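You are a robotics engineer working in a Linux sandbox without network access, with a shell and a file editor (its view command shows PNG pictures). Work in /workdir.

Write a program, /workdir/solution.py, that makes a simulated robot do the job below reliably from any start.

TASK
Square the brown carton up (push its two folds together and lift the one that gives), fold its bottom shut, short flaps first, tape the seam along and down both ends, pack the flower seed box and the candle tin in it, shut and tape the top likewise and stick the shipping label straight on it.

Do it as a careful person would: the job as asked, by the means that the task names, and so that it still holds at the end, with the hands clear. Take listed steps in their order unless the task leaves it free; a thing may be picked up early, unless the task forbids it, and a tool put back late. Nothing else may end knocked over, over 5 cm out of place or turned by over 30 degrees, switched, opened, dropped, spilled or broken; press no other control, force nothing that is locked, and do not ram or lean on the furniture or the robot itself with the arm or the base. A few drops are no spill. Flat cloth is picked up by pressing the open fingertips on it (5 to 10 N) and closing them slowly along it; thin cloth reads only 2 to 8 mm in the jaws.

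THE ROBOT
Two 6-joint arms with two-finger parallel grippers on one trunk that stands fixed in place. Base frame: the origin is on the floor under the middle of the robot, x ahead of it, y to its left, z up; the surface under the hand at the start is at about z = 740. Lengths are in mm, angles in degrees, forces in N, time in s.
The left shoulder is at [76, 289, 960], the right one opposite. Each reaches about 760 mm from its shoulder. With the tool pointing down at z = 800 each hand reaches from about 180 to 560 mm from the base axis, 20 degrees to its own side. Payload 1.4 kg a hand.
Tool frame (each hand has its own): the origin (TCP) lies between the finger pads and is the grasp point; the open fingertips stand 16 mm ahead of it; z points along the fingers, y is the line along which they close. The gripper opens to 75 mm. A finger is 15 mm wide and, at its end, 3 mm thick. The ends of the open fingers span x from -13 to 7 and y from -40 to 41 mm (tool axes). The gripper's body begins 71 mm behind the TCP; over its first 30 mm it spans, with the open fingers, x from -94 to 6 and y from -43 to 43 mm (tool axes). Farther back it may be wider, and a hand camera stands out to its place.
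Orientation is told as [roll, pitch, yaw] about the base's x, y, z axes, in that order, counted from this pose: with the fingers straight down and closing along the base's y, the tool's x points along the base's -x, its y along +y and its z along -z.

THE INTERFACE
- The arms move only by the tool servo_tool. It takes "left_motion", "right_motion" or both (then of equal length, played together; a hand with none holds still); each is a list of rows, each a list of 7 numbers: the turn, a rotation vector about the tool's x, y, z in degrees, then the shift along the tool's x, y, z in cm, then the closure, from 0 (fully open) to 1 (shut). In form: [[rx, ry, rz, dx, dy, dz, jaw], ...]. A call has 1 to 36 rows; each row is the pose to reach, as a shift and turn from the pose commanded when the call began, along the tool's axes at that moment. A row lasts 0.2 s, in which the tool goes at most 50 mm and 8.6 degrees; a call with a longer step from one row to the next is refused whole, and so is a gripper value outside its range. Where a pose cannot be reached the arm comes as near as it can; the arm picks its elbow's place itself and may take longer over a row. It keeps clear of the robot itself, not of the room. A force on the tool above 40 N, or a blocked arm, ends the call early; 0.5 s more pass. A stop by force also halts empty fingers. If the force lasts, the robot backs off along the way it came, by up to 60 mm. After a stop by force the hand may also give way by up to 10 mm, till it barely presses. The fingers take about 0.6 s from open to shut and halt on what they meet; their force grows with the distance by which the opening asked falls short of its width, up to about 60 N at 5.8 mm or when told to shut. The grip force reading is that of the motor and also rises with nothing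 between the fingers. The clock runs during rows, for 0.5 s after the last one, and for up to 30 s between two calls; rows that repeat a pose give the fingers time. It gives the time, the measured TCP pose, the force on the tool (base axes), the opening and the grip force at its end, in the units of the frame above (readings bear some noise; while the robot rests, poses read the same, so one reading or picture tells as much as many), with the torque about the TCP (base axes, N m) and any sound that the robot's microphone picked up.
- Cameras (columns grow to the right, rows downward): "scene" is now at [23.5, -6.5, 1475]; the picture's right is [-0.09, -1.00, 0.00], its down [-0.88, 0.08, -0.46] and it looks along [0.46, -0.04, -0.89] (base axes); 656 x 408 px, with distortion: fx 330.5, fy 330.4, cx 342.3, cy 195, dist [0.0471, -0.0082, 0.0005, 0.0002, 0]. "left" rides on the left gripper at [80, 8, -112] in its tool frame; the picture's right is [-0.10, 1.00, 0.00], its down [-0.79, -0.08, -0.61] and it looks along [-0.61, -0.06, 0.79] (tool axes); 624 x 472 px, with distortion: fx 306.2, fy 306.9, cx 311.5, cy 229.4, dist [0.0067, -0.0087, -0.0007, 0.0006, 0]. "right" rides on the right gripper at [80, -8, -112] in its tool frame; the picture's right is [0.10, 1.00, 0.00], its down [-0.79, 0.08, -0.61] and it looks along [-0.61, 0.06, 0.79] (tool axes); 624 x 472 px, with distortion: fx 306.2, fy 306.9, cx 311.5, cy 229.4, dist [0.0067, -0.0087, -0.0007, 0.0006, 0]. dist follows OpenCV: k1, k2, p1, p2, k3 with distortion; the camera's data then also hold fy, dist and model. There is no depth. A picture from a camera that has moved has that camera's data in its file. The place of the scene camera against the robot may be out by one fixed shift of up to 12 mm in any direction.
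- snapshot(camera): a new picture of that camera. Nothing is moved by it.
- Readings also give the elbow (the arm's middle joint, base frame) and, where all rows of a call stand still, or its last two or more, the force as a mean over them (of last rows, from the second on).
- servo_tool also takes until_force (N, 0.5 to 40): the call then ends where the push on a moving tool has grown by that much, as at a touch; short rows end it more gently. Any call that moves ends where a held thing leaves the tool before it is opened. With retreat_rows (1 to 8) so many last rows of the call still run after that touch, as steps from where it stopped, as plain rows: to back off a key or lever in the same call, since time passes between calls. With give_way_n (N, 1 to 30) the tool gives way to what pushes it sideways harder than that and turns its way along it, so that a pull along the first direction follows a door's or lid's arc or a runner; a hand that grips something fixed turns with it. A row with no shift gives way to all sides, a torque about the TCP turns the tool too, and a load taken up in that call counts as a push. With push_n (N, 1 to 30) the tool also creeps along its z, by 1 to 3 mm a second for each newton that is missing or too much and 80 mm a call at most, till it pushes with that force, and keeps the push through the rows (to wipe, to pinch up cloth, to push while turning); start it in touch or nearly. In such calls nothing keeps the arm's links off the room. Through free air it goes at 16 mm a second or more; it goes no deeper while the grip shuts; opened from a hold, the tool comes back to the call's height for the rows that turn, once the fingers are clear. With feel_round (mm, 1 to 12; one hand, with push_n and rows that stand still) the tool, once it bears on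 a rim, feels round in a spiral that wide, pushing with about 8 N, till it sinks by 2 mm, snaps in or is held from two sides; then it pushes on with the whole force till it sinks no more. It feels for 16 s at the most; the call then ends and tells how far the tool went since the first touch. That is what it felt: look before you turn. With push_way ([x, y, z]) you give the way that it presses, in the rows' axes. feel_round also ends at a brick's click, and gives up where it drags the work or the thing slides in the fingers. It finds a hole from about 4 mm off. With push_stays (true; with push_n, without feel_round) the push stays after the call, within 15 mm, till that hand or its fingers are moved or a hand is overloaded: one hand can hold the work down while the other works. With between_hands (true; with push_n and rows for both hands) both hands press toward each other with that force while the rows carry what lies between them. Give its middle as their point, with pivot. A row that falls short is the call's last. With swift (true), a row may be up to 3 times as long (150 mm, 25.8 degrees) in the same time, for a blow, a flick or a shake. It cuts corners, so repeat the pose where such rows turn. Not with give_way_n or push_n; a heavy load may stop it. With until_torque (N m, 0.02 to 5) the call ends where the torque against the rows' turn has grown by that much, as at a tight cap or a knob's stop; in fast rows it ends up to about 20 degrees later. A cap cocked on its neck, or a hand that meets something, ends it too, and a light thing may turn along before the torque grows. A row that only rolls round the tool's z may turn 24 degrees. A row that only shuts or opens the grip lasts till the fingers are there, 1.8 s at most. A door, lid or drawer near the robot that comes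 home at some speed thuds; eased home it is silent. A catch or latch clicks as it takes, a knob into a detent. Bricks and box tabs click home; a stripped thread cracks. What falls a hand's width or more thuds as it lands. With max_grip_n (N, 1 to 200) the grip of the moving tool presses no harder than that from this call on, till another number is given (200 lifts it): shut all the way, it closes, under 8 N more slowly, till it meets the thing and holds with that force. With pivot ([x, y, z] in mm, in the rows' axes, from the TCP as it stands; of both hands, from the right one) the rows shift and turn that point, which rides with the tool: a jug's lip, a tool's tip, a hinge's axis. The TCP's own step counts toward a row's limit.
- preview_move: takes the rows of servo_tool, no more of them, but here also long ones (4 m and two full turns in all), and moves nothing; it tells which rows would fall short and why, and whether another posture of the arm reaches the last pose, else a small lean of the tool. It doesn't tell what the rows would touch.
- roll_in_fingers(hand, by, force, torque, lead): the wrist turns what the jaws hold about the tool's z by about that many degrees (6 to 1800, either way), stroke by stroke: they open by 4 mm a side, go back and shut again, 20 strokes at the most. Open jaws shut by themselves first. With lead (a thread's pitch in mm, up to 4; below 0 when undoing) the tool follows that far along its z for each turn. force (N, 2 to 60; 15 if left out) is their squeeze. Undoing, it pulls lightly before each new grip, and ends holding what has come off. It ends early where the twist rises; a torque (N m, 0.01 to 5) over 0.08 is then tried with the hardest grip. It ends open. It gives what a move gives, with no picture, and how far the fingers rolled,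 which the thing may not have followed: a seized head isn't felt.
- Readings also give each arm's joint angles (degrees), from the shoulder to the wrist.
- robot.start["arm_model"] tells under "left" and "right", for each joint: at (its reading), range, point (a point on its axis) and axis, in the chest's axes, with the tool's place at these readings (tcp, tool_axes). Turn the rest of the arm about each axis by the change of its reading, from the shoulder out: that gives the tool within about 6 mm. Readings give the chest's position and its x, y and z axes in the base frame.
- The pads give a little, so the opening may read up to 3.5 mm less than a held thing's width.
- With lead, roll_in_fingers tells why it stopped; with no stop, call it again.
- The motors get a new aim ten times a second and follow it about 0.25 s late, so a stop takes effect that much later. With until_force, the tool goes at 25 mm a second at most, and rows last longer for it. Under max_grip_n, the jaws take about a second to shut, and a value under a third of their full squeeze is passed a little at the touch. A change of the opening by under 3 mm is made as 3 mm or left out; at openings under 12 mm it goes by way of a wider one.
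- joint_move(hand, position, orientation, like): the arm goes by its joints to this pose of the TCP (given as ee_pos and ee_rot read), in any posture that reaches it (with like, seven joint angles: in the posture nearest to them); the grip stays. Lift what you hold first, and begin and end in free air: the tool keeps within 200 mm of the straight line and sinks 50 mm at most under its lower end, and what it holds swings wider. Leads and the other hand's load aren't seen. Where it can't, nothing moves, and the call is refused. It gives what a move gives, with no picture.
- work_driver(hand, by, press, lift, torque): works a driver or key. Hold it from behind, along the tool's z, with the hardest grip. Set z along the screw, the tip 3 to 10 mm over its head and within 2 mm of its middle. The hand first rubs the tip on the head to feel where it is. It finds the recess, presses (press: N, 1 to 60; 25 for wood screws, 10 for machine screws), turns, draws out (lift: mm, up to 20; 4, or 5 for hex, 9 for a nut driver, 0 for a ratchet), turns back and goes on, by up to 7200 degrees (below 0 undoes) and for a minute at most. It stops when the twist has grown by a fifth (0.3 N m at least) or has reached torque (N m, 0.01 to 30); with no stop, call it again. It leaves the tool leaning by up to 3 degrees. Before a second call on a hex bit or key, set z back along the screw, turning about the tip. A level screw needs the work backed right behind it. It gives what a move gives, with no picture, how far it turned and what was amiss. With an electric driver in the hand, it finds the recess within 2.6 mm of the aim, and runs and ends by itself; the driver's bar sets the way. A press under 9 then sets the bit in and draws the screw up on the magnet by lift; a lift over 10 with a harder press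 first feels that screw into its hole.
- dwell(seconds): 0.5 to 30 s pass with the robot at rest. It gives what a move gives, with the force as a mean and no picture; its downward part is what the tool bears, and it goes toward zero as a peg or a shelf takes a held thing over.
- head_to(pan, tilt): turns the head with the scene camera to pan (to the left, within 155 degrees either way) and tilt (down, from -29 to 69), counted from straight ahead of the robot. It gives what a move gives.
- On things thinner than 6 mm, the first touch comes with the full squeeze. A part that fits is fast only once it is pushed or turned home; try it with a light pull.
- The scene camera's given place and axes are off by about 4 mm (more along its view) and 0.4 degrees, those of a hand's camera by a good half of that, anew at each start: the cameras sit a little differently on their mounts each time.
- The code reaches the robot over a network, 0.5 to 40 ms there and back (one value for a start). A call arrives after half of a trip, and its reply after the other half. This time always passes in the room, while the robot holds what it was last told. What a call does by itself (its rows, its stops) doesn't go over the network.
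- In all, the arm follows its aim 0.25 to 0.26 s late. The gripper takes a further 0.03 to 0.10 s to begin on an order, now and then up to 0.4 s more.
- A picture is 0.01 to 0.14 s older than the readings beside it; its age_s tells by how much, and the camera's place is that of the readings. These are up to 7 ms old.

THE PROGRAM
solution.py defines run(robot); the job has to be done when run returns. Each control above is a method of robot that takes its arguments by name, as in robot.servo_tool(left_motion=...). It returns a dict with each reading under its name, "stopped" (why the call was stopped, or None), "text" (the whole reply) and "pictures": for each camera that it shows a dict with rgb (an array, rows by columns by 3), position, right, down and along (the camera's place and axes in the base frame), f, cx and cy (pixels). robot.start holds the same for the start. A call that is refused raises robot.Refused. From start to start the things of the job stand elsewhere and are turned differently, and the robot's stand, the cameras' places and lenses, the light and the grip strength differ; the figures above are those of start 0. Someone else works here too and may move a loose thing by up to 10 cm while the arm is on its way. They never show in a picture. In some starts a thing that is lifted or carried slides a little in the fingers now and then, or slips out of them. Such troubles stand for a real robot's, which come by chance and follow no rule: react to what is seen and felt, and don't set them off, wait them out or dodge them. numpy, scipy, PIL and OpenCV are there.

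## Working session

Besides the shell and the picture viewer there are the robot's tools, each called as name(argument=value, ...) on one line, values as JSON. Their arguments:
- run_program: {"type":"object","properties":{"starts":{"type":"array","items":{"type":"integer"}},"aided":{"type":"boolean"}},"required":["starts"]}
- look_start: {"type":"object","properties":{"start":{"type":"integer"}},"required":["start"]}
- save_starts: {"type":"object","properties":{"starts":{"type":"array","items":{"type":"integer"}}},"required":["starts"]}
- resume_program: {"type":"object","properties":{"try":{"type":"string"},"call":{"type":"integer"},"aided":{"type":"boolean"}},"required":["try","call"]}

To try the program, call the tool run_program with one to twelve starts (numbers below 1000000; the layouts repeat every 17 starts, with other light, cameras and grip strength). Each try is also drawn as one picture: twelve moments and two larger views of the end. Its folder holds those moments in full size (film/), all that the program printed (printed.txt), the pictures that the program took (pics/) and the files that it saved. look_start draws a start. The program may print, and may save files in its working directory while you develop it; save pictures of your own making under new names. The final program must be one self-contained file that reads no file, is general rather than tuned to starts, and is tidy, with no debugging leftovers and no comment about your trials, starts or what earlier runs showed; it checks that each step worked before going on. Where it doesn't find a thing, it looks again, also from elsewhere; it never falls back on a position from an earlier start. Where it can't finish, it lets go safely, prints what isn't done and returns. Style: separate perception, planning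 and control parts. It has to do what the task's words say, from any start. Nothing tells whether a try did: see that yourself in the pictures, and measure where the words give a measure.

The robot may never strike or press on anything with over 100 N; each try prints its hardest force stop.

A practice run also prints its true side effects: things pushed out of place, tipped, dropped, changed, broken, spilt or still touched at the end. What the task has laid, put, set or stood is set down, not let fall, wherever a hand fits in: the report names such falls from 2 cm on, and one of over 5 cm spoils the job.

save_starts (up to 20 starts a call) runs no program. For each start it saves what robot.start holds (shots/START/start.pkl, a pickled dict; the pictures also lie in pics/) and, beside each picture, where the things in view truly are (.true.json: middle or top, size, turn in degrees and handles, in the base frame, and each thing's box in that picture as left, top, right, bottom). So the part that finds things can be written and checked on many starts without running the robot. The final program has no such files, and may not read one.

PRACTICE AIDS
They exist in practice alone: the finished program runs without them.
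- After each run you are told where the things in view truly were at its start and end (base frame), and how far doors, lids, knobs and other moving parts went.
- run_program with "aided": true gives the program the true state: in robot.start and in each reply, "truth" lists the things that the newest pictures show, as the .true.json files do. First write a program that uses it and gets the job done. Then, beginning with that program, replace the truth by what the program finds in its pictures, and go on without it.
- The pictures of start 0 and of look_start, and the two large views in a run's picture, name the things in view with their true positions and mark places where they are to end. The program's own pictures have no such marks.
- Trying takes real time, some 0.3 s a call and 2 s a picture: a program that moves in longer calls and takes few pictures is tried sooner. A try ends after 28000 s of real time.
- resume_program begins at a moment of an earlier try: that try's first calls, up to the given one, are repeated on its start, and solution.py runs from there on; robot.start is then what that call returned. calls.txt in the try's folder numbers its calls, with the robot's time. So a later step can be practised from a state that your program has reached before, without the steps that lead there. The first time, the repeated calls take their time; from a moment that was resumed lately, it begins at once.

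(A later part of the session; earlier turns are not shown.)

View /workdir/runs/129_start174/film.png

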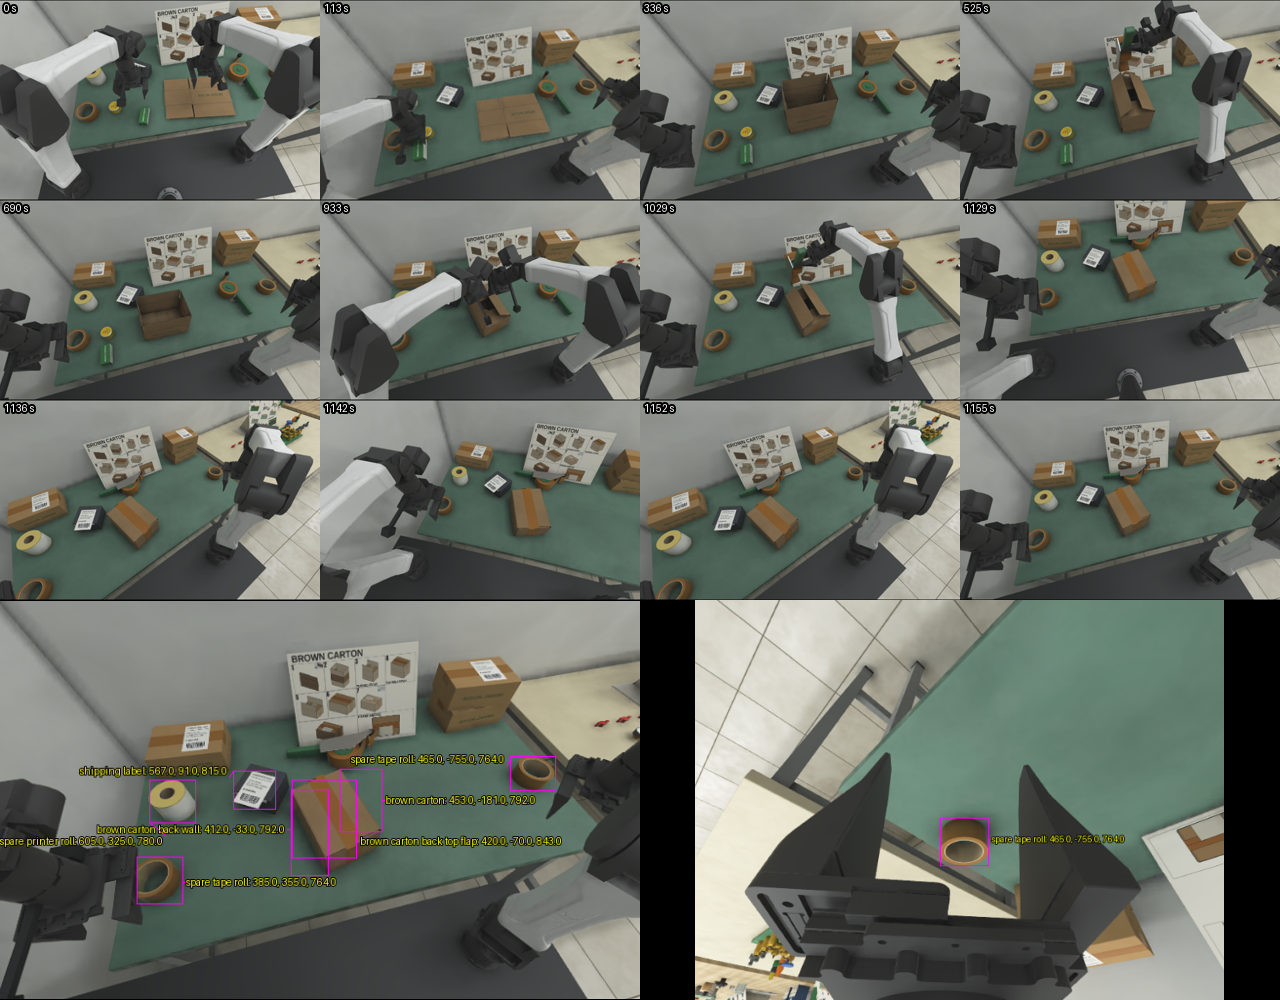

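View /workdir/runs/129_start170/film.png

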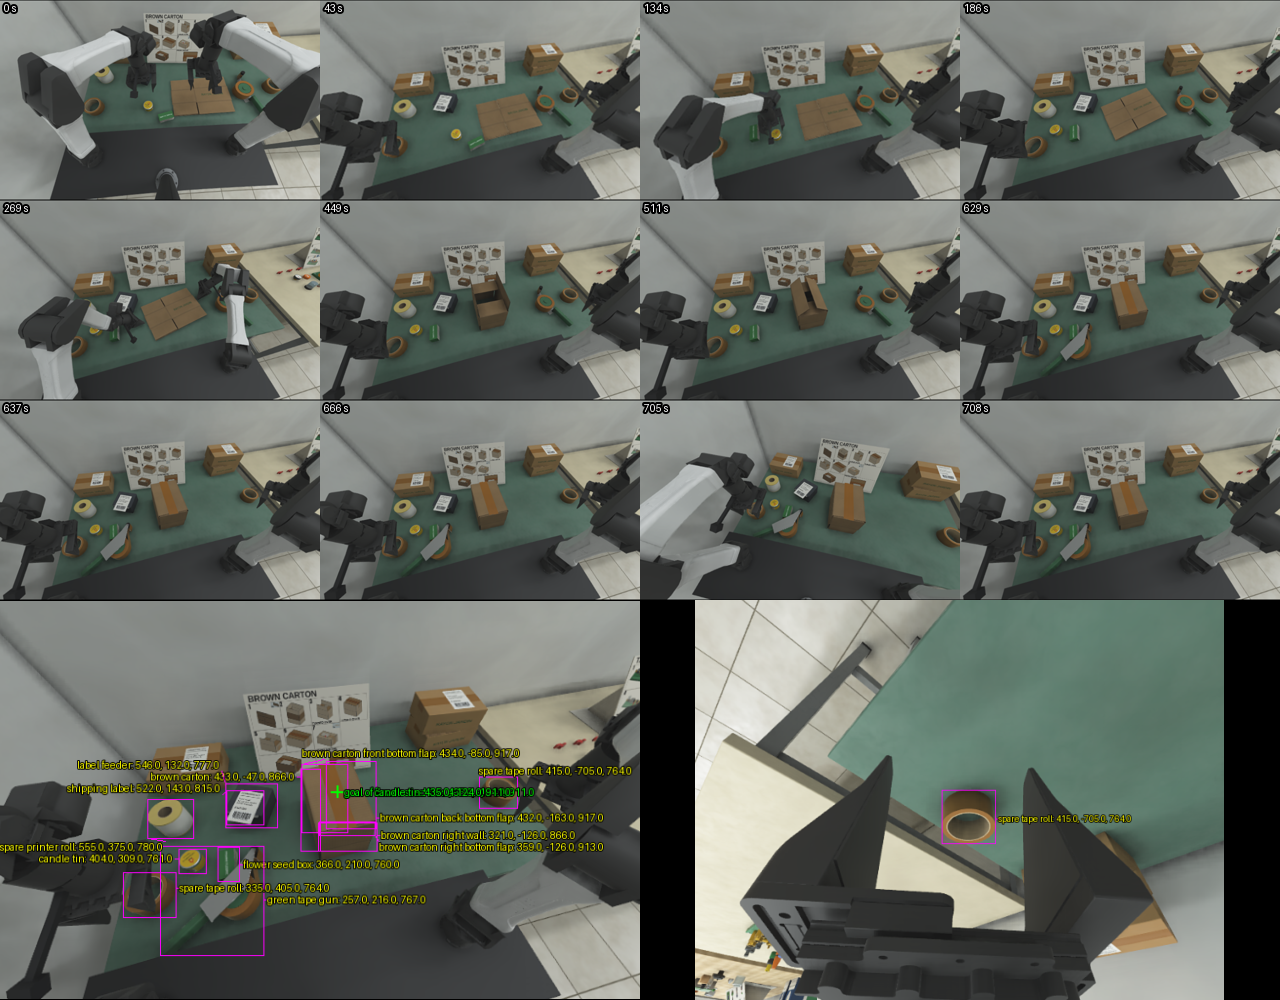

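```bash
cd /workdir && ls runs | wc -l; ls runs | head -3; for d in runs/*; do if grep -q "held thing left" $d/printed.txt 2>/dev/null; then echo "$d: $(grep -c 'held thing left' $d/printed.txt) $(tail -1 $d/printed.txt | tail -c 60)"; grep -h "STOP.*held thing" $d/log.txt 2>/dev/null | sed -E 's/ +/ /g; s/the held thing left the tool; the commanded pose is now the measured one//; s/stopped in//' | grep -v "NOTHING" | cut -c1-170; fi; done
```

```text
241
002_start1
003_start0
004_start0
runs/035_start15: 1  BB=-11 LB=64 Lw=88 RB=56 carton [507, -117, 916] y154 t87;
runs/036_start15: 1 up  [] BB=36 FB=-8 Lw=86 carton [406, -40, 930] y179 t96;
runs/037_start15: 2 6 FB=-9 LB=46 Lw=88 RB=63 carton [401, -35, 936] y-176 t90;
runs/039_start15: 1 10 FB=-4 LB=73 Lw=87 RB=60 carton [400, -45, 909] y178 t86;
runs/040_start15: 1 11 FT=3 LB=81 Lw=90 RB=81 carton [410, -43, 866] y-178 t90;
runs/041_start15: 1  FB=-15 LB=89 Lw=88 RB=89 carton [409, -66, 866] y-179 t90;
runs/042_start15: 2  [   0.     0.     0.     1. ]]
runs/061_start15: 1 [8:419] end [439, 547.9]
193 255s STOP  row 4 (right hand): 
runs/063_start15: 1 end [820, 837.0]
490 572s STOP  row 9 (right hand): 
runs/064_start0: 2 not done: pack the candle tin
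695 757s STOP  row 9 (left hand): 
904 980s STOP  row 7 (left hand): 
runs/065_start0: 1 not done: tape the top
1168 1217s STOP  row 13 (right hand): 
runs/069_start23: 1 not done: tape the bottom
408 520s STOP  row 16 (right hand): 
runs/074_start22: 1 not done: stick the label on
516 614s STOP  row 6 (right hand): 
runs/074_start24: 2 end [1273, 1375.0]
76 129s STOP  row 7 (left hand): 
1154 1255s STOP  row 17 (right hand): 
runs/077_start26: 2 [14:802] [15:944] [16:1112] end [1217, 1265.7]
69 113s STOP  row 6 (left hand): 
753 832s STOP  row 5 (left hand): 
runs/077_start27: 1 not done: fold the top shut
652 718s STOP  row 7 (right hand): 
1049 1132s STOP  row 1 (right hand): 
runs/085_start47: 1 [15:935] [16:1107] end [1248, 1219.2]
876 910s STOP  row 19 (right hand): 
runs/087_start51: 3 [16:1157] end [1264, 1234.1]
138 150s STOP  row 6 (left hand): 
616 642s STOP  row 32 (right hand): 
1096 1089s STOP  row 26 (right hand): 
runs/093_start61: 1 not done: set the candle tin aside
128 164s STOP  row 19 (right hand): 
runs/098_start78: 1 not done: pack the candle tin
74 106s STOP  row 6 (left hand): 
runs/098_start81: 1 not done: fold the top shut
883 938s STOP  row 19 (right hand): 
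runs/103_start84: 1 20] [13:764] [14:808] [15:972] [16:1134] end [1273, 1245.8]
73 107s STOP  row 4 (left hand): 
runs/103_start88: 1 [13:784] [14:825] [15:1091] [16:1259] end [1362, 1312.9]
724 760s STOP  row 6 (left hand): 
runs/105_start100: 2 9] [13:808] [14:856] [15:1010] [16:1180] end [1291, 1246.8]
471 550s STOP  row 16 (right hand):  ('right', '366,-400,812', '-6,-39,4', 'F', '1,0,-1', 'q', '-20,6,0,149,-13,81,-19')
507 578s STOP  row 7 (right hand):  ('right', '418,-435,874', '-5,-50,-2', 'F', '0,0,0', 'q', '-24,3,0,140,-12,78,-14')
runs/105_start106: 1 [13:701] [14:745] [15:899] [16:1067] end [1174, 1185.2]
646 711s STOP  row 7 (left hand):  ('left', '293,246,871', '-3,-10,86', 'F', '0,0,0', 'q', '10,-5,0,134,49,100,96')
runs/105_start111: 1 [16:1359] end [1464, 1420.1]
1181 1184s STOP  row 6 (right hand):  ('right', '521,-620,820', '-7,-39,15', 'F', '0,1,0', 'q', '-39,52,0,72,26,64,-44')
runs/114_start118: 2 [16:1267] end [1403, 1387.4]
114 145s STOP  row 6 (left hand):  ('left', '321,41,859', '-2,-1,9', 'F', '-1,1,-1', 'q', '39,30,0,95,53,90,49')
641 667s STOP  row 14 (right hand):  ('right', '409,-654,819', '-4,-39,-1', 'F', '-1,2,0', 'q', '-51,39,0,95,16,64,-41')
runs/117_start129: 1 25] [13:771] [14:819] [15:981] [16:1161] end [1270, 1227.8]
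72 107s STOP  row 6 (left hand):  ('left', '267,17,853', '1,-4,-50', 'F', '0,0,1', 'q', '54,28,0,98,50,91,3')
runs/119_start157: 1 done
runs/120_start167: 2 not done: square the carton up
78 105s STOP  row 7 (left hand):  ('left', '512,48,862', '0,-12,-50', 'F', '-3,2,0', 'q', '30,68,0,26,76,86,-20')
155 169s STOP  row 7 (left hand):  ('left', '427,-88,870', '-2,-21,5', 'F', '-2,2,-1', 'q', '48,60,0,40,66,105,50')
runs/127_start162: 1 [16:1167] end [1278, 1247.8]
1105 1102s STOP  row 24 (right hand):  ('right', '522,-617,825', '-8,-39,15', 'F', '-2,2,0', 'q', '-39,50,0,75,23,66,-43')
runs/129_start163: 1 not done: tape the bottom
581 628s STOP  row 28 (right hand):  ('right', '422,-466,938', '25,-48,-33', 'F', '-1,1,1', 'q', '-36,2,0,126,5,63,-2')
runs/129_start165: 2 [16:1293] end [1406, 1355.5]
694 713s STOP  row 28 (right hand):  ('right', '417,-451,920', '20,-51,-29', 'F', '1,-1,2', 'q', '-32,-1,0,135,-4,69,-2')
1238 1208s STOP  row 18 (right hand):  ('right', '446,-555,806', '-4,-37,16', 'F', '-1,2,1', 'q', '-39,36,0,102,16,63,-48')
runs/129_start170: 1 not done: tape the bottom
592 612s STOP  row 2 (right hand):  ('left', '483,-126,937', '0,-51,-64', 'F', '-1,0,0', 'q', '42,43,0,68,20,73,-14') ('right', '198,-98,1062', '57,-15,-63', 'F', '0,0,0'
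runs/129_start171: 1 34] [13:780] [14:828] [15:964] [16:1140] end [1245, 1252.8]
74 113s STOP  row 7 (left hand):  ('left', '477,-87,869', '13,1,-149', 'F', '0,0,-1', 'q', '47,63,0,36,69,88,-102')
507 580s STOP  row 1 (right hand):  ('right', '481,-612,756', '3,-34,6', 'F', '-2,1,2', 'q', '-42,57,0,75,26,63,-43')
runs/129_start174: 1 not done: tape the top
1149 1108s STOP  row 26 (right hand):  ('right', '444,-392,986', '18,-61,-23', 'F', '0,0,1', 'q', '-20,-11,0,134,-4,75,1')
```

```bash
cd /workdir && grep -n -i "gun\|ROLLER" src/a_geometry.py src/b_perception.py src/c_planning.py | cut -c1-170
```

```text
src/b_perception.py:6:ROLLER = vec(141, -51, 28)
src/b_perception.py:182:def gun_shape():
src/b_perception.py:183:    """The tape gun on its side, x from the handle to the roller."""
src/b_perception.py:185:    return dict(thing=[handle, roll, cylinder(*ROLLER[:2], 12, 2, 54)], card=[roll],
src/b_perception.py:352:def find_gun(view):
src/b_perception.py:354:    return search(view, gun_shape, [frame @ shift(-39, -8, 0) for frame in cores])
src/b_perception.py:382:def find_roller(view, empty, gun):
src/b_perception.py:383:    """How far the upright gun's roller is from where that frame puts it, or None; empty is the same view without it."""
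src/b_perception.py:385:    roller = apply(gun, ROLLER)
src/b_perception.py:386:    sight = pose(roller, aim(roller - view.T[:3, 3], gun[:3, 2]))
src/b_perception.py:387:    tape = [np.vstack([cylinder(*ROLLER[:2], 12, 5, 53), cylinder(115, -15, 1, 5, 53)]), gun_shape()['card'][0]]
src/b_perception.py:388:    layers = dict(card=[apply(inv(sight) @ gun, solid) for solid in tape])
src/b_perception.py:392:    return seen.frame[:3, 3] - roller if seen.quality > 0.3 else None
src/c_planning.py:95:def gun_blocks(frame):
src/c_planning.py:411:GUN_GRIP = pose((-52, -16.5, 22), dipped(0, 55))
src/c_planning.py:412:OVER_GUN = shift(-18, 0, 78)
src/c_planning.py:415:GUN_BALLS = np.array([(x, -16.5, 29, 18) for x in (-140, -115, -90)] + [(105, -30, 29, 32), (141, -51, 15, 16), (141, -51, 43, 16)]
src/c_planning.py:424:GUN_IN_HAND = np.vstack([hand_balls(21), carried_balls(GUN_GRIP, GUN_BALLS)])
src/c_planning.py:427:def gun_pose(carton, grip, x, z, slope, y=0.0):
src/c_planning.py:428:    """The gun upright in the plane of the seam, its roller at (x, y, z) and its handle sloping up toward the robot.
src/c_planning.py:431:    return carton @ pose(vec(x, y, z) - R @ ROLLER, R) @ grip
src/c_planning.py:435:    """The grip that explains a roller which is that far to the side, by a small shift and a turn in the fingers."""
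src/c_planning.py:437:    turn = pose((0, 0, 0), ry(-math.degrees((aside - slide) / (ROLLER[0] - grip[0, 3]))))
src/c_planning.py:468:    return dict(right=[gun_pose(carton, GUN_GRIP, x, top + z, slope) for x, z, slope in right],
src/c_planning.py:587:            return [('left', poses['left'], hand_balls(OPENING)), ('right', poses['right'], GUN_IN_HAND)]
```

```bash
cd /workdir && for r in 074_start22 077_start27 085_start47 087_start51 098_start81 105_start100 105_start111 114_start118 127_start162 129_start165 069_start23 065_start0 063_start15; do echo "== $r"; sed -E 's/ +/ /g; s/\[ /[/g; s/\. / /g; s/\.\]/]/g; s/the held thing left the tool; the commanded pose is now the measured one//' runs/$r/log.txt | awk '/find tape gun|approach right tape gun/{last=$0; if(w){print "   after: " $0; w=0}} /STOP stopped in row [0-9]+ \(right hand\): ?($| )/{print "   before: " last; print "   " substr($0,1,110); w=1}' ; done
```

```text
== 074_start22
   before: 496 601s approach right tape gun [578.5 -659.4 -12.2]
   516 614s STOP stopped in row 6 (right hand): 
   after: 526 622s find tape gun [556.4 -638.9 -16.8] [] q0.71
   before: 1009 1092s approach right tape gun [577.8 -655.7 -11.3]
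   1023 1099s STOP stopped in row 1 (right hand): the force on the tool passed its limit at 40 N (the readings ar
   after: 1031 1106s find tape gun [573 -653.4 -11 ] [] q0.71
== 077_start27
   before: 450 573s approach right tape gun [455.1 -557.4 14 ]
   652 718s STOP stopped in row 7 (right hand): 
   after: 662 726s find tape gun [389.6 -554.1 -0.4] [] q0.78
   before: 703 758s find tape gun [435 -559.1 15.2] [] q0.76
   1049 1132s STOP stopped in row 1 (right hand): 
== 085_start47
   before: 628 655s find tape gun [477.8 -669.6 -11 ] [] q0.76
   876 910s STOP stopped in row 19 (right hand): 
   after: 935 961s find tape gun [477.9 -669.9 -11 ] [] q0.75
== 087_start51
   before: 475 542s approach right tape gun [357.4 -523.2 17.1]
   616 642s STOP stopped in row 32 (right hand): 
   after: 632 657s find tape gun [450.8 -363.9 32.4] [] q0.69
   before: 959 994s approach right tape gun [356.4 -524 18.1]
   1096 1089s STOP stopped in row 26 (right hand): 
   after: 1112 1104s find tape gun [469.7 -324.4 26.1] [] q0.66
== 098_start81
   before: 645 688s find tape gun [485.4 -670.7 -10.3] [] q0.74
   883 938s STOP stopped in row 19 (right hand): 
== 105_start100
   before: 451 535s approach right tape gun [458.1 -535.2 -10.4]
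   471 550s STOP stopped in row 16 (right hand):  ('right', '366,-400,812', '-6,-39,4', 'F', '1,0,-1', 'q', '-20,
   after: 481 559s find tape gun [390.9 -389.9 0.3] [] q0.72
   before: 485 564s approach right tape gun [391.7 -389.4 0.5]
   507 578s STOP stopped in row 7 (right hand):  ('right', '418,-435,874', '-5,-50,-2', 'F', '0,0,0', 'q', '-24,3
   after: 517 586s find tape gun [440.4 -396.4 -14.9] [] q0.71
== 105_start111
   before: 1165 1174s approach right tape gun [552.3 -582.6 9 ]
   1181 1184s STOP stopped in row 6 (right hand):  ('right', '521,-620,820', '-7,-39,15', 'F', '0,1,0', 'q', '-39
   after: 1191 1193s find tape gun [546.5 -591.3 11.6] [] q0.70
== 114_start118
   before: 488 549s approach right tape gun [445.3 -625.5 -4.8]
   641 667s STOP stopped in row 14 (right hand):  ('right', '409,-654,819', '-4,-39,-1', 'F', '-1,2,0', 'q', '-51
   after: 657 682s find tape gun [431.4 -620.9 2.4] [] q0.79
== 127_start162
   before: 950 984s approach right tape gun [553.7 -582.5 8.3]
   1105 1102s STOP stopped in row 24 (right hand):  ('right', '522,-617,825', '-8,-39,15', 'F', '-2,2,0', 'q', '-
   after: 1121 1117s find tape gun [532.4 -562.3 10.3] [] q0.72
== 129_start165
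   before: 540 601s approach right tape gun [483.3 -533.5 14 ]
   694 713s STOP stopped in row 28 (right hand):  ('right', '417,-451,920', '20,-51,-29', 'F', '1,-1,2', 'q', '-3
   after: 710 728s find tape gun [518.4 -345.4 -54.1] [] q0.55
   before: 1083 1088s approach right tape gun [486 -536.5 15.4]
   1238 1208s STOP stopped in row 18 (right hand):  ('right', '446,-555,806', '-4,-37,16', 'F', '-1,2,1', 'q', '-
   after: 1254 1223s find tape gun [455.8 -503.5 15.4] [] q0.71
== 069_start23
   before: 394 506s approach right tape gun [519.3 -529.8 10.4]
   408 520s STOP stopped in row 16 (right hand): 
== 065_start0
   before: 1158 1206s approach right tape gun [356.9 -542.8 21.8]
   1168 1217s STOP stopped in row 13 (right hand): 
   after: 1178 1226s find tape gun [507.4 -567.4 -1.5] [] q0.62
== 063_start15
   before: 480 564s approach right tape gun [457.5 -532.5 -9.9]
   490 572s STOP stopped in row 9 (right hand): 
   after: 500 580s find tape gun [454.1 -561.3 8.7] [] q0.64
```

```bash
cd /workdir && sed -n 1,400p src/b_perception.py
```

```text
# ====================================================================================== perception

LONG, SHORT, CARD = 223.0, 153.0, 3.5
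SHORT_HINGE, LONG_HINGE, SHORT_TIP, LONG_TIP = 47.0, 50.5, 124.0, 127.0
CLOSED_END = LONG_HINGE + CARD / 2
ROLLER = vec(141, -51, 28)
FEEDER_TOP = 75.0


def sample(image, px, outside=np.nan):
    """Bilinear values of a float image at pixel positions (..., 2)."""
    flat = np.asarray(px, np.float32).reshape(-1, 2)
    grid = np.vstack([flat, np.zeros((-len(flat) % 1024, 2), np.float32)]).reshape(-1, 1024, 2)
    out = cv2.remap(image, grid[..., 0], grid[..., 1], cv2.INTER_LINEAR,
                    borderMode=cv2.BORDER_CONSTANT, borderValue=outside)
    return out.ravel()[:len(flat)].reshape(np.shape(px)[:-1])


def without_cast(rgb):
    """Takes out a camera's colour cast; at its lower edge each camera sees the grey robot."""
    height, width, _ = rgb.shape
    grey = rgb[int(0.85 * height):, int(0.35 * width):int(0.65 * width)].reshape(-1, 3) + 1
    return rgb / np.median(grey / grey[:, 1:2], 0)


class View:
    """A picture with its camera: projects points, casts rays and tells what its pixels look like."""

    def __init__(self, picture, name, tool=None):
        self.name, self.tool = name, tool
        self.rgb = np.ascontiguousarray(picture['rgb'], np.uint8)
        self.K = np.array([[picture['f'], 0, picture['cx']], [0, picture.get('fy', picture['f']), picture['cy']], [0, 0, 1.0]])
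        self.dist = np.array(picture.get('dist', np.zeros(5)), float)
        U, _, Vt = np.linalg.svd(np.column_stack([picture['right'], picture['down'], picture['along']]))
        self.T = self.told = pose(picture['position'], U @ Vt)
        self.smooth = without_cast(cv2.GaussianBlur(self.rgb.astype(np.float32), (0, 0), 0.7))
        r, g, _ = np.moveaxis(self.smooth, -1, 0)
        self.warm = (r - g) / (r + g + 10)
        self.hidden = np.zeros(self.warm.shape, np.uint8)

    @cached_property
    def tones(self):
        """Redness, blueness and brightness on a log scale, counted from those of the green table."""
        r, g, b = np.moveaxis(np.log(self.smooth + 4), -1, 0)
        tones = np.stack([r - g, b - g, g])
        table = (np.abs(tones[0] + 0.23) < 0.1) & (np.abs(tones[1] + 0.12) < 0.08) & (g > 3.8)
        usual = np.median(tones[:, table], axis=1) if table.sum() > 3000 else vec(-0.22, -0.12, 4.6)
        return (tones - usual[:, None, None]).astype(np.float32)

    @cached_property
    def maps(self):
        """For each kind of surface, from -1 where a pixel is not of it to 1 where it is; 0 where the robot hides it."""
        red, blue, light = self.tones
        brown = 0.35 * red - 0.94 * blue
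        tint = np.hypot(red, blue)
        neutral = 1.6 - np.hypot(red - 0.24, blue - 0.09) / 0.14
        paper = cv2.morphologyEx(light, cv2.MORPH_CLOSE, np.ones((5, 5) if self.name == 'scene' else (9, 9), np.uint8))
        shaded = np.where((light < -1.0) & (red > 0.2), 0.55, 0)
        shares = dict(card=np.maximum(np.minimum(red / 0.45, brown / 0.3), shaded), thing=tint / 0.23, table=1 - tint / 0.23,
                      green=np.minimum(-red / 0.12, -blue / 0.14), yellow=(-blue - 0.2) / 0.8,
                      pale=np.minimum(paper / 0.55, neutral + 0.5), dark=np.minimum(-light / 0.55, neutral + 0.3))
        return {name: np.float32(np.clip(5 * share - 2.5, -1, 1) * (self.hidden == 0)) for name, share in shares.items()}

    def hide(self, solids):
        for solid in solids:
            ahead = solid[(solid - self.T[:3, 3]) @ self.T[:3, 2] > 20]
            if len(ahead) > 2:
                cv2.fillConvexPoly(self.hidden, cv2.convexHull(self.project(ahead).round().astype(np.int32)), 1)

    def project(self, points, T=None):
        T = self.T if T is None else T
        c = (np.asarray(points, float) - T[:3, 3]) @ T[:3, :3]
        z = np.maximum(c[..., 2], 1.0)
        x, y = c[..., 0] / z, c[..., 1] / z
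        r2 = np.minimum(x * x + y * y, 4.0)
        k1, k2, p1, p2, k3 = self.dist
        g = 1 + r2 * (k1 + r2 * (k2 + r2 * k3))
        xd = x * g + 2 * p1 * x * y + p2 * (r2 + 2 * x * x)
        yd = y * g + p1 * (r2 + 2 * y * y) + 2 * p2 * x * y
        return np.stack([self.K[0, 0] * xd + self.K[0, 2], self.K[1, 1] * yd + self.K[1, 2]], -1)

    def on_level(self, px, height):
        """Where the rays of these pixels are at that height over the table."""
        flat = cv2.undistortPoints(np.asarray(px, float).reshape(-1, 1, 2), self.K, self.dist).reshape(-1, 2)
        rays = np.c_[flat, np.ones(len(flat))] @ self.T[:3, :3].T
        return self.T[:3, 3] + rays * ((TABLE + height - self.T[2, 3]) / np.minimum(rays[:, 2], -1e-3))[:, None]

    def read(self, kind, points):
        return sample(self.maps[kind], self.project(points), 0)

    def blobs(self, kind, height, least):
        """Middles of the patches of one kind that are at least that wide, taken to lie at that height."""
        mask = cv2.morphologyEx((self.maps[kind] > 0).astype(np.uint8), cv2.MORPH_CLOSE, np.ones((5, 5), np.uint8))
        _, _, stats, centres = cv2.connectedComponentsWithStats(mask)
        places = self.on_level(centres, height)
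        widths = np.sqrt(stats[:, cv2.CC_STAT_AREA]) * ((places - self.T[:3, 3]) @ self.T[:3, 2]) / self.K[0, 0]
        near = (np.abs(places[:, 0] - 500) < 350) & (np.abs(places[:, 1]) < 850)
        return places[1:][((widths > least) & near)[1:]]

    def normals(self, points, along, outward, T):
        """Pixel positions of edge points and the unit normals of their edges in the picture."""
        p = self.project(points, T)
        t = self.project(points + along, T) - p
        n = np.c_[t[:, 1], -t[:, 0]] / (np.linalg.norm(t, axis=1)[:, None] + 1e-9)
        return p, n * np.sign(((self.project(points + outward, T) - p) * n).sum(1))[:, None]

    def card_edges(self, p, n, reach):
        """Where brown card meets the green table along each normal; and which were found."""
        s = np.arange(-reach - 2.5, reach + 2.6, 0.5)
        warm = np.nan_to_num(sample(self.warm, p[:, None] + n[:, None] * s[:, None]))
        fall = (warm[:, 4:-6] - warm[:, 6:-4]) * ((warm[:, :-10] > 0.05) & (warm[:, 10:] < -0.04))
        weight = np.maximum(fall, 0) * (np.abs(np.arange(fall.shape[1]) - fall.argmax(1)[:, None]) <= 3)
        off = (weight * s[5:-5]).sum(1) / np.maximum(weight.sum(1), 1e-9)
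        return p + n * off[:, None], fall.max(1) > 0.02


# Shapes: each gives, for the kinds of surface that it shows, convex solids in a frame on the table.

def carton_solids(corner=90.0, upper=(0, 0, 0, 0), lower=(0, 0, 0, 0)):
    """Walls and flaps about the carton's middle, x along its long side; flaps from the +x wall on, to the left."""
    s, c = sincos(corner)
    along, across = LONG / 2 * X, SHORT / 2 * vec(c, s, 0)
    posts = [along - across, along + across, across - along, -along - across]
    solids = []
    for i in range(4):
        a, b = posts[i], posts[(i + 1) % 4]
        way = unit(b - a)
        out = vec(way[1], -way[0], 0)
        hinge, tip = (LONG_HINGE, LONG_TIP) if i % 2 else (SHORT_HINGE, SHORT_TIP)
        solids.append(np.array([p + z * Z + t * out for p in (a, b) for z in (-hinge, hinge) for t in (-CARD / 2, CARD / 2)]))
        for sign, angle in ((1, upper[i]), (-1, lower[i])):
            sine, cosine = sincos(angle)
            reach, face = sign * cosine * Z - sine * out, sign * sine * Z + cosine * out
            solids.append(np.array([p + sign * hinge * Z + r * reach + t * face for p in (a + 3 * way, b - 3 * way)
                                    for r in (0, tip - hinge) for t in (-CARD / 2, CARD / 2)]))
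    return solids


def flat_shape():
    return dict(card=[corners((-110, -126, 0), (260, 126, 10))])


def lying_shape(corner=90.0):
    """The open tube on a long wall; the frame lies under that wall's middle, x along the tube."""
    s, c = sincos(corner)
    middle = pose((0, -SHORT / 2 * c, (SHORT * s + CARD) / 2), np.column_stack([-Y, Z, -X]))
    return dict(card=[apply(middle, solid) for solid in carton_solids(corner)])


def standing_shape(taped):
    """The carton with its tube upright, on open flaps or on its taped bottom; x along the seam."""
    def shape(corner=90.0, short=0.0, left=0.0, right=0.0):
        solids = carton_solids(corner, (short, left, short, right), (90,) * 4 if taped else (0,) * 4)
        return dict(card=[solid + (CLOSED_END if taped else LONG_TIP) * Z for solid in solids])
    return shape


def tumbled_shape():
    """The carton on an end wall, its open top toward -x; the frame lies under that wall's middle."""
    middle = pose((0, 0, (LONG + CARD) / 2), np.column_stack([Z, Y, -X]))
    return dict(card=[apply(middle, solid) for solid in carton_solids(90, (0,) * 4, (90,) * 4)])


def box_shape():
    """Its ends look green or not, as the light falls on them."""
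    ends = [corners((x, -21, 20), (x, 21, 40)) for x in (-42.5, 42.5)]
    return dict(thing=[corners((-42.5, -21, 0), (42.5, 21, 40))], green=[corners((-42.5, -21, 39), (42.5, 21, 40)), *ends])


def tin_shape():
    return dict(thing=[cylinder(0, 0, 27.5, 0, 42)], yellow=[cylinder(0, 0, 25, 41, 42)])


def spare_roll_shape():
    return dict(card=[cylinder(0, 0, 54.5, 0, 48)])


def printer_roll_shape():
    return dict(thing=[cylinder(0, 0, 50, 0, 80)], card=[cylinder(0, 0, 50, 79, 80)])


def gun_shape():
    """The tape gun on its side, x from the handle to the roller."""
    handle, roll = corners((-153, -27, 16), (-25, -6, 42)), cylinder(39, 8, 54.5, 5, 53)
    return dict(thing=[handle, roll, cylinder(*ROLLER[:2], 12, 2, 54)], card=[roll],
                green=[handle, cylinder(39, 8, 33, 53, 54)])


def label_shape(height):
    return lambda: dict(pale=[corners((-57, -38, height), (57, 38, height))])


def feeder_shape():
    """The label on its feeder, in the label's frame; it overhangs toward -x."""
    return dict(pale=label_shape(FEEDER_TOP)()['pale'], thing=[corners((-33, -60, 0), (85, 60, FEEDER_TOP))],
                dark=[corners((-30, side * 41, FEEDER_TOP), (85, side * 60, FEEDER_TOP)) for side in (-1, 1)])


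class Match:
    """Scores a shape against a part of a picture."""

    def __init__(self, view, shape, frame, margin):
        self.view = view
        layers = shape()
        points = apply(frame, np.vstack([solid for solids in layers.values() for solid in solids]))
        px = view.project(np.vstack([points + margin * d for d in (X, -X, Y, -Y)]))
        size = vec(*view.warm.shape[::-1])
        self.low = np.clip(px.min(0), 0, size - 8)
        span = np.clip(px.max(0), self.low + 7, size - 1) - self.low
        self.zoom = min(4.0, 420 / span.max())
        warp = np.c_[self.zoom * np.eye(2), -self.zoom * self.low]
        size = tuple(int(n) for n in span * self.zoom)
        self.maps = {kind: cv2.warpAffine(view.maps[kind], warp, size) for kind in layers}

    def masks(self, layers, frame):
        for kind, solids in layers.items():
            mask = np.zeros(self.maps[kind].shape, np.uint8)
            px = (self.view.project(apply(frame, np.vstack(solids))) - self.low) * self.zoom * 16
            for outline in np.split(px.clip(-1e6, 1e6).astype(np.int32), np.cumsum([len(s) for s in solids[:-1]])):
                cv2.fillConvexPoly(mask, cv2.convexHull(outline), 1, shift=4)
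            yield self.maps[kind], mask

    def score(self, layers, frame):
        return sum(cv2.mean(image, mask)[0] * cv2.countNonZero(mask) for image, mask in self.masks(layers, frame))

    def share_seen(self, layers, frame):
        image, mask = next(self.masks(layers, frame))
        return np.count_nonzero(image[mask > 0]) / max(cv2.countNonZero(mask), 1)

    def quality(self, layers, frame):
        """Near 1 where the shape's first layer is filled and the picture shows no more of that kind round it."""
        inside, rims = [], []
        for image, mask in self.masks(layers, frame):
            rim = cv2.dilate(mask, np.ones((15, 15), np.uint8)) - cv2.dilate(mask, np.ones((5, 5), np.uint8))
            seen = (image != 0).astype(np.uint8)
            enough = cv2.countNonZero(mask & seen) > 0.3 * max(cv2.countNonZero(mask), 50)
            inside.append(cv2.mean(image, mask & seen)[0] if enough else -1)
            rims.append(cv2.mean(image, rim & seen)[0])
        return 0.5 * inside[0] + 0.2 * np.mean(inside) - 0.3 * rims[0]


class Seen:
    """A shape as it was found: its frame, its other parameters, how well it fits and how many pixels it explains."""

    def __init__(self, frame, extra, quality, pixels=0.0):
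        self.frame, self.extra, self.quality, self.pixels = frame, extra, quality, pixels


def refine(view, shape, frame, extra=(), spread=(), margin=40.0):
    """Fits a shape's place on the table, and its other parameters, from a guess nearby."""
    start, scale = np.r_[0.0, 0.0, 0.0, extra], np.r_[8.0, 8.0, 5.0, spread]
    match = Match(view, lambda: shape(*extra), frame, margin)
    fixed = shape(*extra)
    weight = 0.001 * max(match.score(fixed, frame), 1.0)

    def state(y):
        x = start + y * scale
        return shape(*x[3:]) if len(extra) else fixed, frame @ pose((x[0], x[1], 0), rz(x[2]))

    y = np.zeros(len(start))
    for width in (1.5, -0.5):
        y = minimize(lambda y: weight * (y[3:] @ y[3:]) - match.score(*state(y)), y, method='Nelder-Mead',
                     options=dict(initial_simplex=y + np.vstack([0 * y, width * np.eye(len(y))]),
                                  xatol=0.03, fatol=np.inf, maxfev=60 * len(y))).x
    return Seen(state(y)[1], (start + y * scale)[3:], match.quality(*state(y)), match.score(*state(y)) / match.zoom ** 2)


def probes(solids):
    """Points spread through convex solids."""
    points = []
    for solid in solids:
        outer = solid[::len(solid) // 8]
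        between = (outer + np.roll(outer, 3, 0)) / 2
        points += [solid.mean(0) + share * (p - solid.mean(0)) for p, share in ((outer, 0.85), (outer, 0.45), (between, 0.8))]
    return np.vstack(points)


def promise(view, layers, frames):
    """A quick score of a shape in each of many frames."""
    return sum(view.read(kind, probes(solids) @ frames[:, :3, :3].transpose(0, 2, 1) + frames[:, None, :3, 3]).mean(1)
               for kind, solids in layers.items())


def search(view, shape, frames):
    """The best fit of a shape, starting from the most promising of these frames."""
    layers, frames = shape(), np.array(frames).reshape(-1, 4, 4)
    if not len(frames):
        return Seen(None, (), -1.0)
    tries = []
    for i in np.argsort(-promise(view, layers, frames))[:400]:
        if len(tries) < 3 and all(apart(frames[i], frame, 60) > 35 for frame in tries):
            tries.append(frames[i])
    best = max((refine(view, shape, frame) for frame in tries), key=lambda seen: seen.quality)
    return refine(view, shape, best.frame)


def around(places, reach, step, yaws):
    """Frames on the table in a grid round each place."""
    k = np.arange(-reach, reach + 1, step)
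    turns = [on_table(0, 0, yaw) for yaw in yaws]
    return [shift(p[0] + x, p[1] + y, 0) @ turn for p in places for x in k for y in k for turn in turns]


def find_carton(view, shape, near, yaws, extra, spread):
    """The opened carton near a frame; its outlines at different yaws are alike, so several are fitted."""
    layers = shape(*extra)
    match = Match(view, lambda: layers, near, 200)
    tries = []
    for yaw in yaws:
        frames = np.array(around([near[:3, 3]], 156, 12, [yaw]))
        tries.append(max(frames[np.argsort(-promise(view, layers, frames))[:15]], key=lambda frame: match.score(layers, frame)))
    tries = sorted(tries, key=lambda frame: -match.score(layers, frame))[:3]
    fits = [refine(view, shape, refine(view, lambda: layers, frame).frame, extra, spread) for frame in tries]
    best = max(fits, key=lambda seen: seen.pixels)
    return refine(view, shape, best.frame, best.extra, spread)


def gap_darkness(view, frame, hinge, across):
    """At these places across the gap between the folded short flaps: near 1 where it is seen, near -1 where a long flap hides it."""
    def look(image, xs, ys):
        return sample(image, view.project(apply(frame, np.array(list(product(xs, ys, (hinge,))), float)))).reshape(len(xs), -1)

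    grey = view.smooth.mean(-1)
    lit = np.median(look(grey, (-90, -75, -60, 60, 75, 90), range(-60, 61, 10)))
    dark = np.clip((0.6 - look(grey, range(-10, 31, 5), across) / lit) / 0.1, -1, 1)
    return np.maximum(dark, -look(view.maps['card'], range(-10, 31, 5), across)).mean(0)


def long_flap_angles(view, carton, taped):
    """How far the two long flaps lean in, by the carton's outline and by what they hide of the gap under them."""
    shape, frame, (corner, short) = standing_shape(taped), carton.frame, carton.extra[:2]
    match, angles, across = Match(view, shape, frame, 40), np.arange(-24.0, 91, 3), np.arange(-72.0, 73, 2)
    left = np.array([match.score(shape(corner, short, angle, 90), frame) for angle in angles])
    right = np.array([match.score(shape(corner, short, 90, angle), frame) for angle in angles])
    hinge = (CLOSED_END if taped else LONG_TIP) + LONG_HINGE
    _, eye, above = apply(inv(frame), view.T[:3, 3]) - hinge * Z
    tip, rise = SHORT / 2 * (1 - np.sin(np.radians(angles))), SHORT / 2 * np.cos(np.radians(angles))
    edges = [eye + (side * tip - eye) * above / (above - rise) for side in (1, -1)]
    seen = (across < edges[0][:, None, None]) & (across > edges[1][None, :, None])
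    score = (left[:, None] + right) / match.zoom ** 2 + 15 * seen @ gap_darkness(view, frame, hinge, across)
    return angles[list(np.unravel_index(score.argmax(), score.shape))]


def find_box(view):
    return search(view, box_shape, around(view.blobs('green', 40, 30), 8, 8, range(0, 180, 15)))


def find_tin(view):
    return search(view, tin_shape, around(view.blobs('yellow', 36, 22), 8, 8, [0]))


def find_gun(view):
    cores = around(view.blobs('green', 54, 35), 6, 6, range(-90, 91, 6))
    return search(view, gun_shape, [frame @ shift(-39, -8, 0) for frame in cores])


def find_spare_roll(view):
    return search(view, spare_roll_shape, around([p for p in view.blobs('card', 24, 30) if p[0] < 600 and p[1] > 150], 30, 10, [0]))


def find_printer_roll(view):
    return search(view, printer_roll_shape, around([p for p in view.blobs('pale', 30, 20) if p[1] > 150], 60, 10, [0]))


def find_feeder(view):
    yaws = range(-60, 61, 12)
    guesses = around(view.blobs('dark', 60, 40), 60, 10, yaws) + around(view.blobs('pale', FEEDER_TOP, 40), 20, 10, yaws)
    return search(view, feeder_shape, guesses)


def find_label(view, feeder):
    """The feeder's frame as a hand's camera sees it from near by; the label's size tells its height."""
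    def shape(rise):
        return label_shape(FEEDER_TOP + rise)()

    seen = Seen(feeder, (0,), 0)
    for _ in range(2):
        seen = refine(view, shape, seen.frame, seen.extra, (8,))
    return shift(0, 0, seen.extra[0]) @ seen.frame if seen.quality > 0.6 and abs(seen.extra[0]) < 20 else feeder


def find_roller(view, empty, gun):
    """How far the upright gun's roller is from where that frame puts it, or None; empty is the same view without it."""
    view.hidden |= (cv2.dilate(empty.maps['card'], np.ones((3, 3))) > 0) & (np.abs(view.tones - empty.tones).max(0) < 0.22)
    roller = apply(gun, ROLLER)
    sight = pose(roller, aim(roller - view.T[:3, 3], gun[:3, 2]))
    tape = [np.vstack([cylinder(*ROLLER[:2], 12, 5, 53), cylinder(115, -15, 1, 5, 53)]), gun_shape()['card'][0]]
    layers = dict(card=[apply(inv(sight) @ gun, solid) for solid in tape])
    match = Match(view, lambda: layers, sight, 50)
    frames = [sight @ shift(x, y, 0) for x in range(-40, 41, 5) for y in range(-25, 26, 5)]
    seen = refine(view, lambda: layers, max(frames, key=lambda frame: match.score(layers, frame)))
    return seen.frame[:3, 3] - roller if seen.quality > 0.3 else None


def find_poster(view):
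    """The leaning poster, by where its paper meets the table; the frame lies under the middle of its foot."""
    red, blue, light = view.tones
    paper = np.float32((np.hypot(red - 0.22, blue - 0.08) < 0.13) & (light > -0.15) & (view.hidden == 0))
    foot = np.array(list(product((8, -8), range(-200, 201, 20), (0,))), float)
    beside = np.array(list(product((8, 20), (-235, -220, 220, 235), (0,))), float)
```

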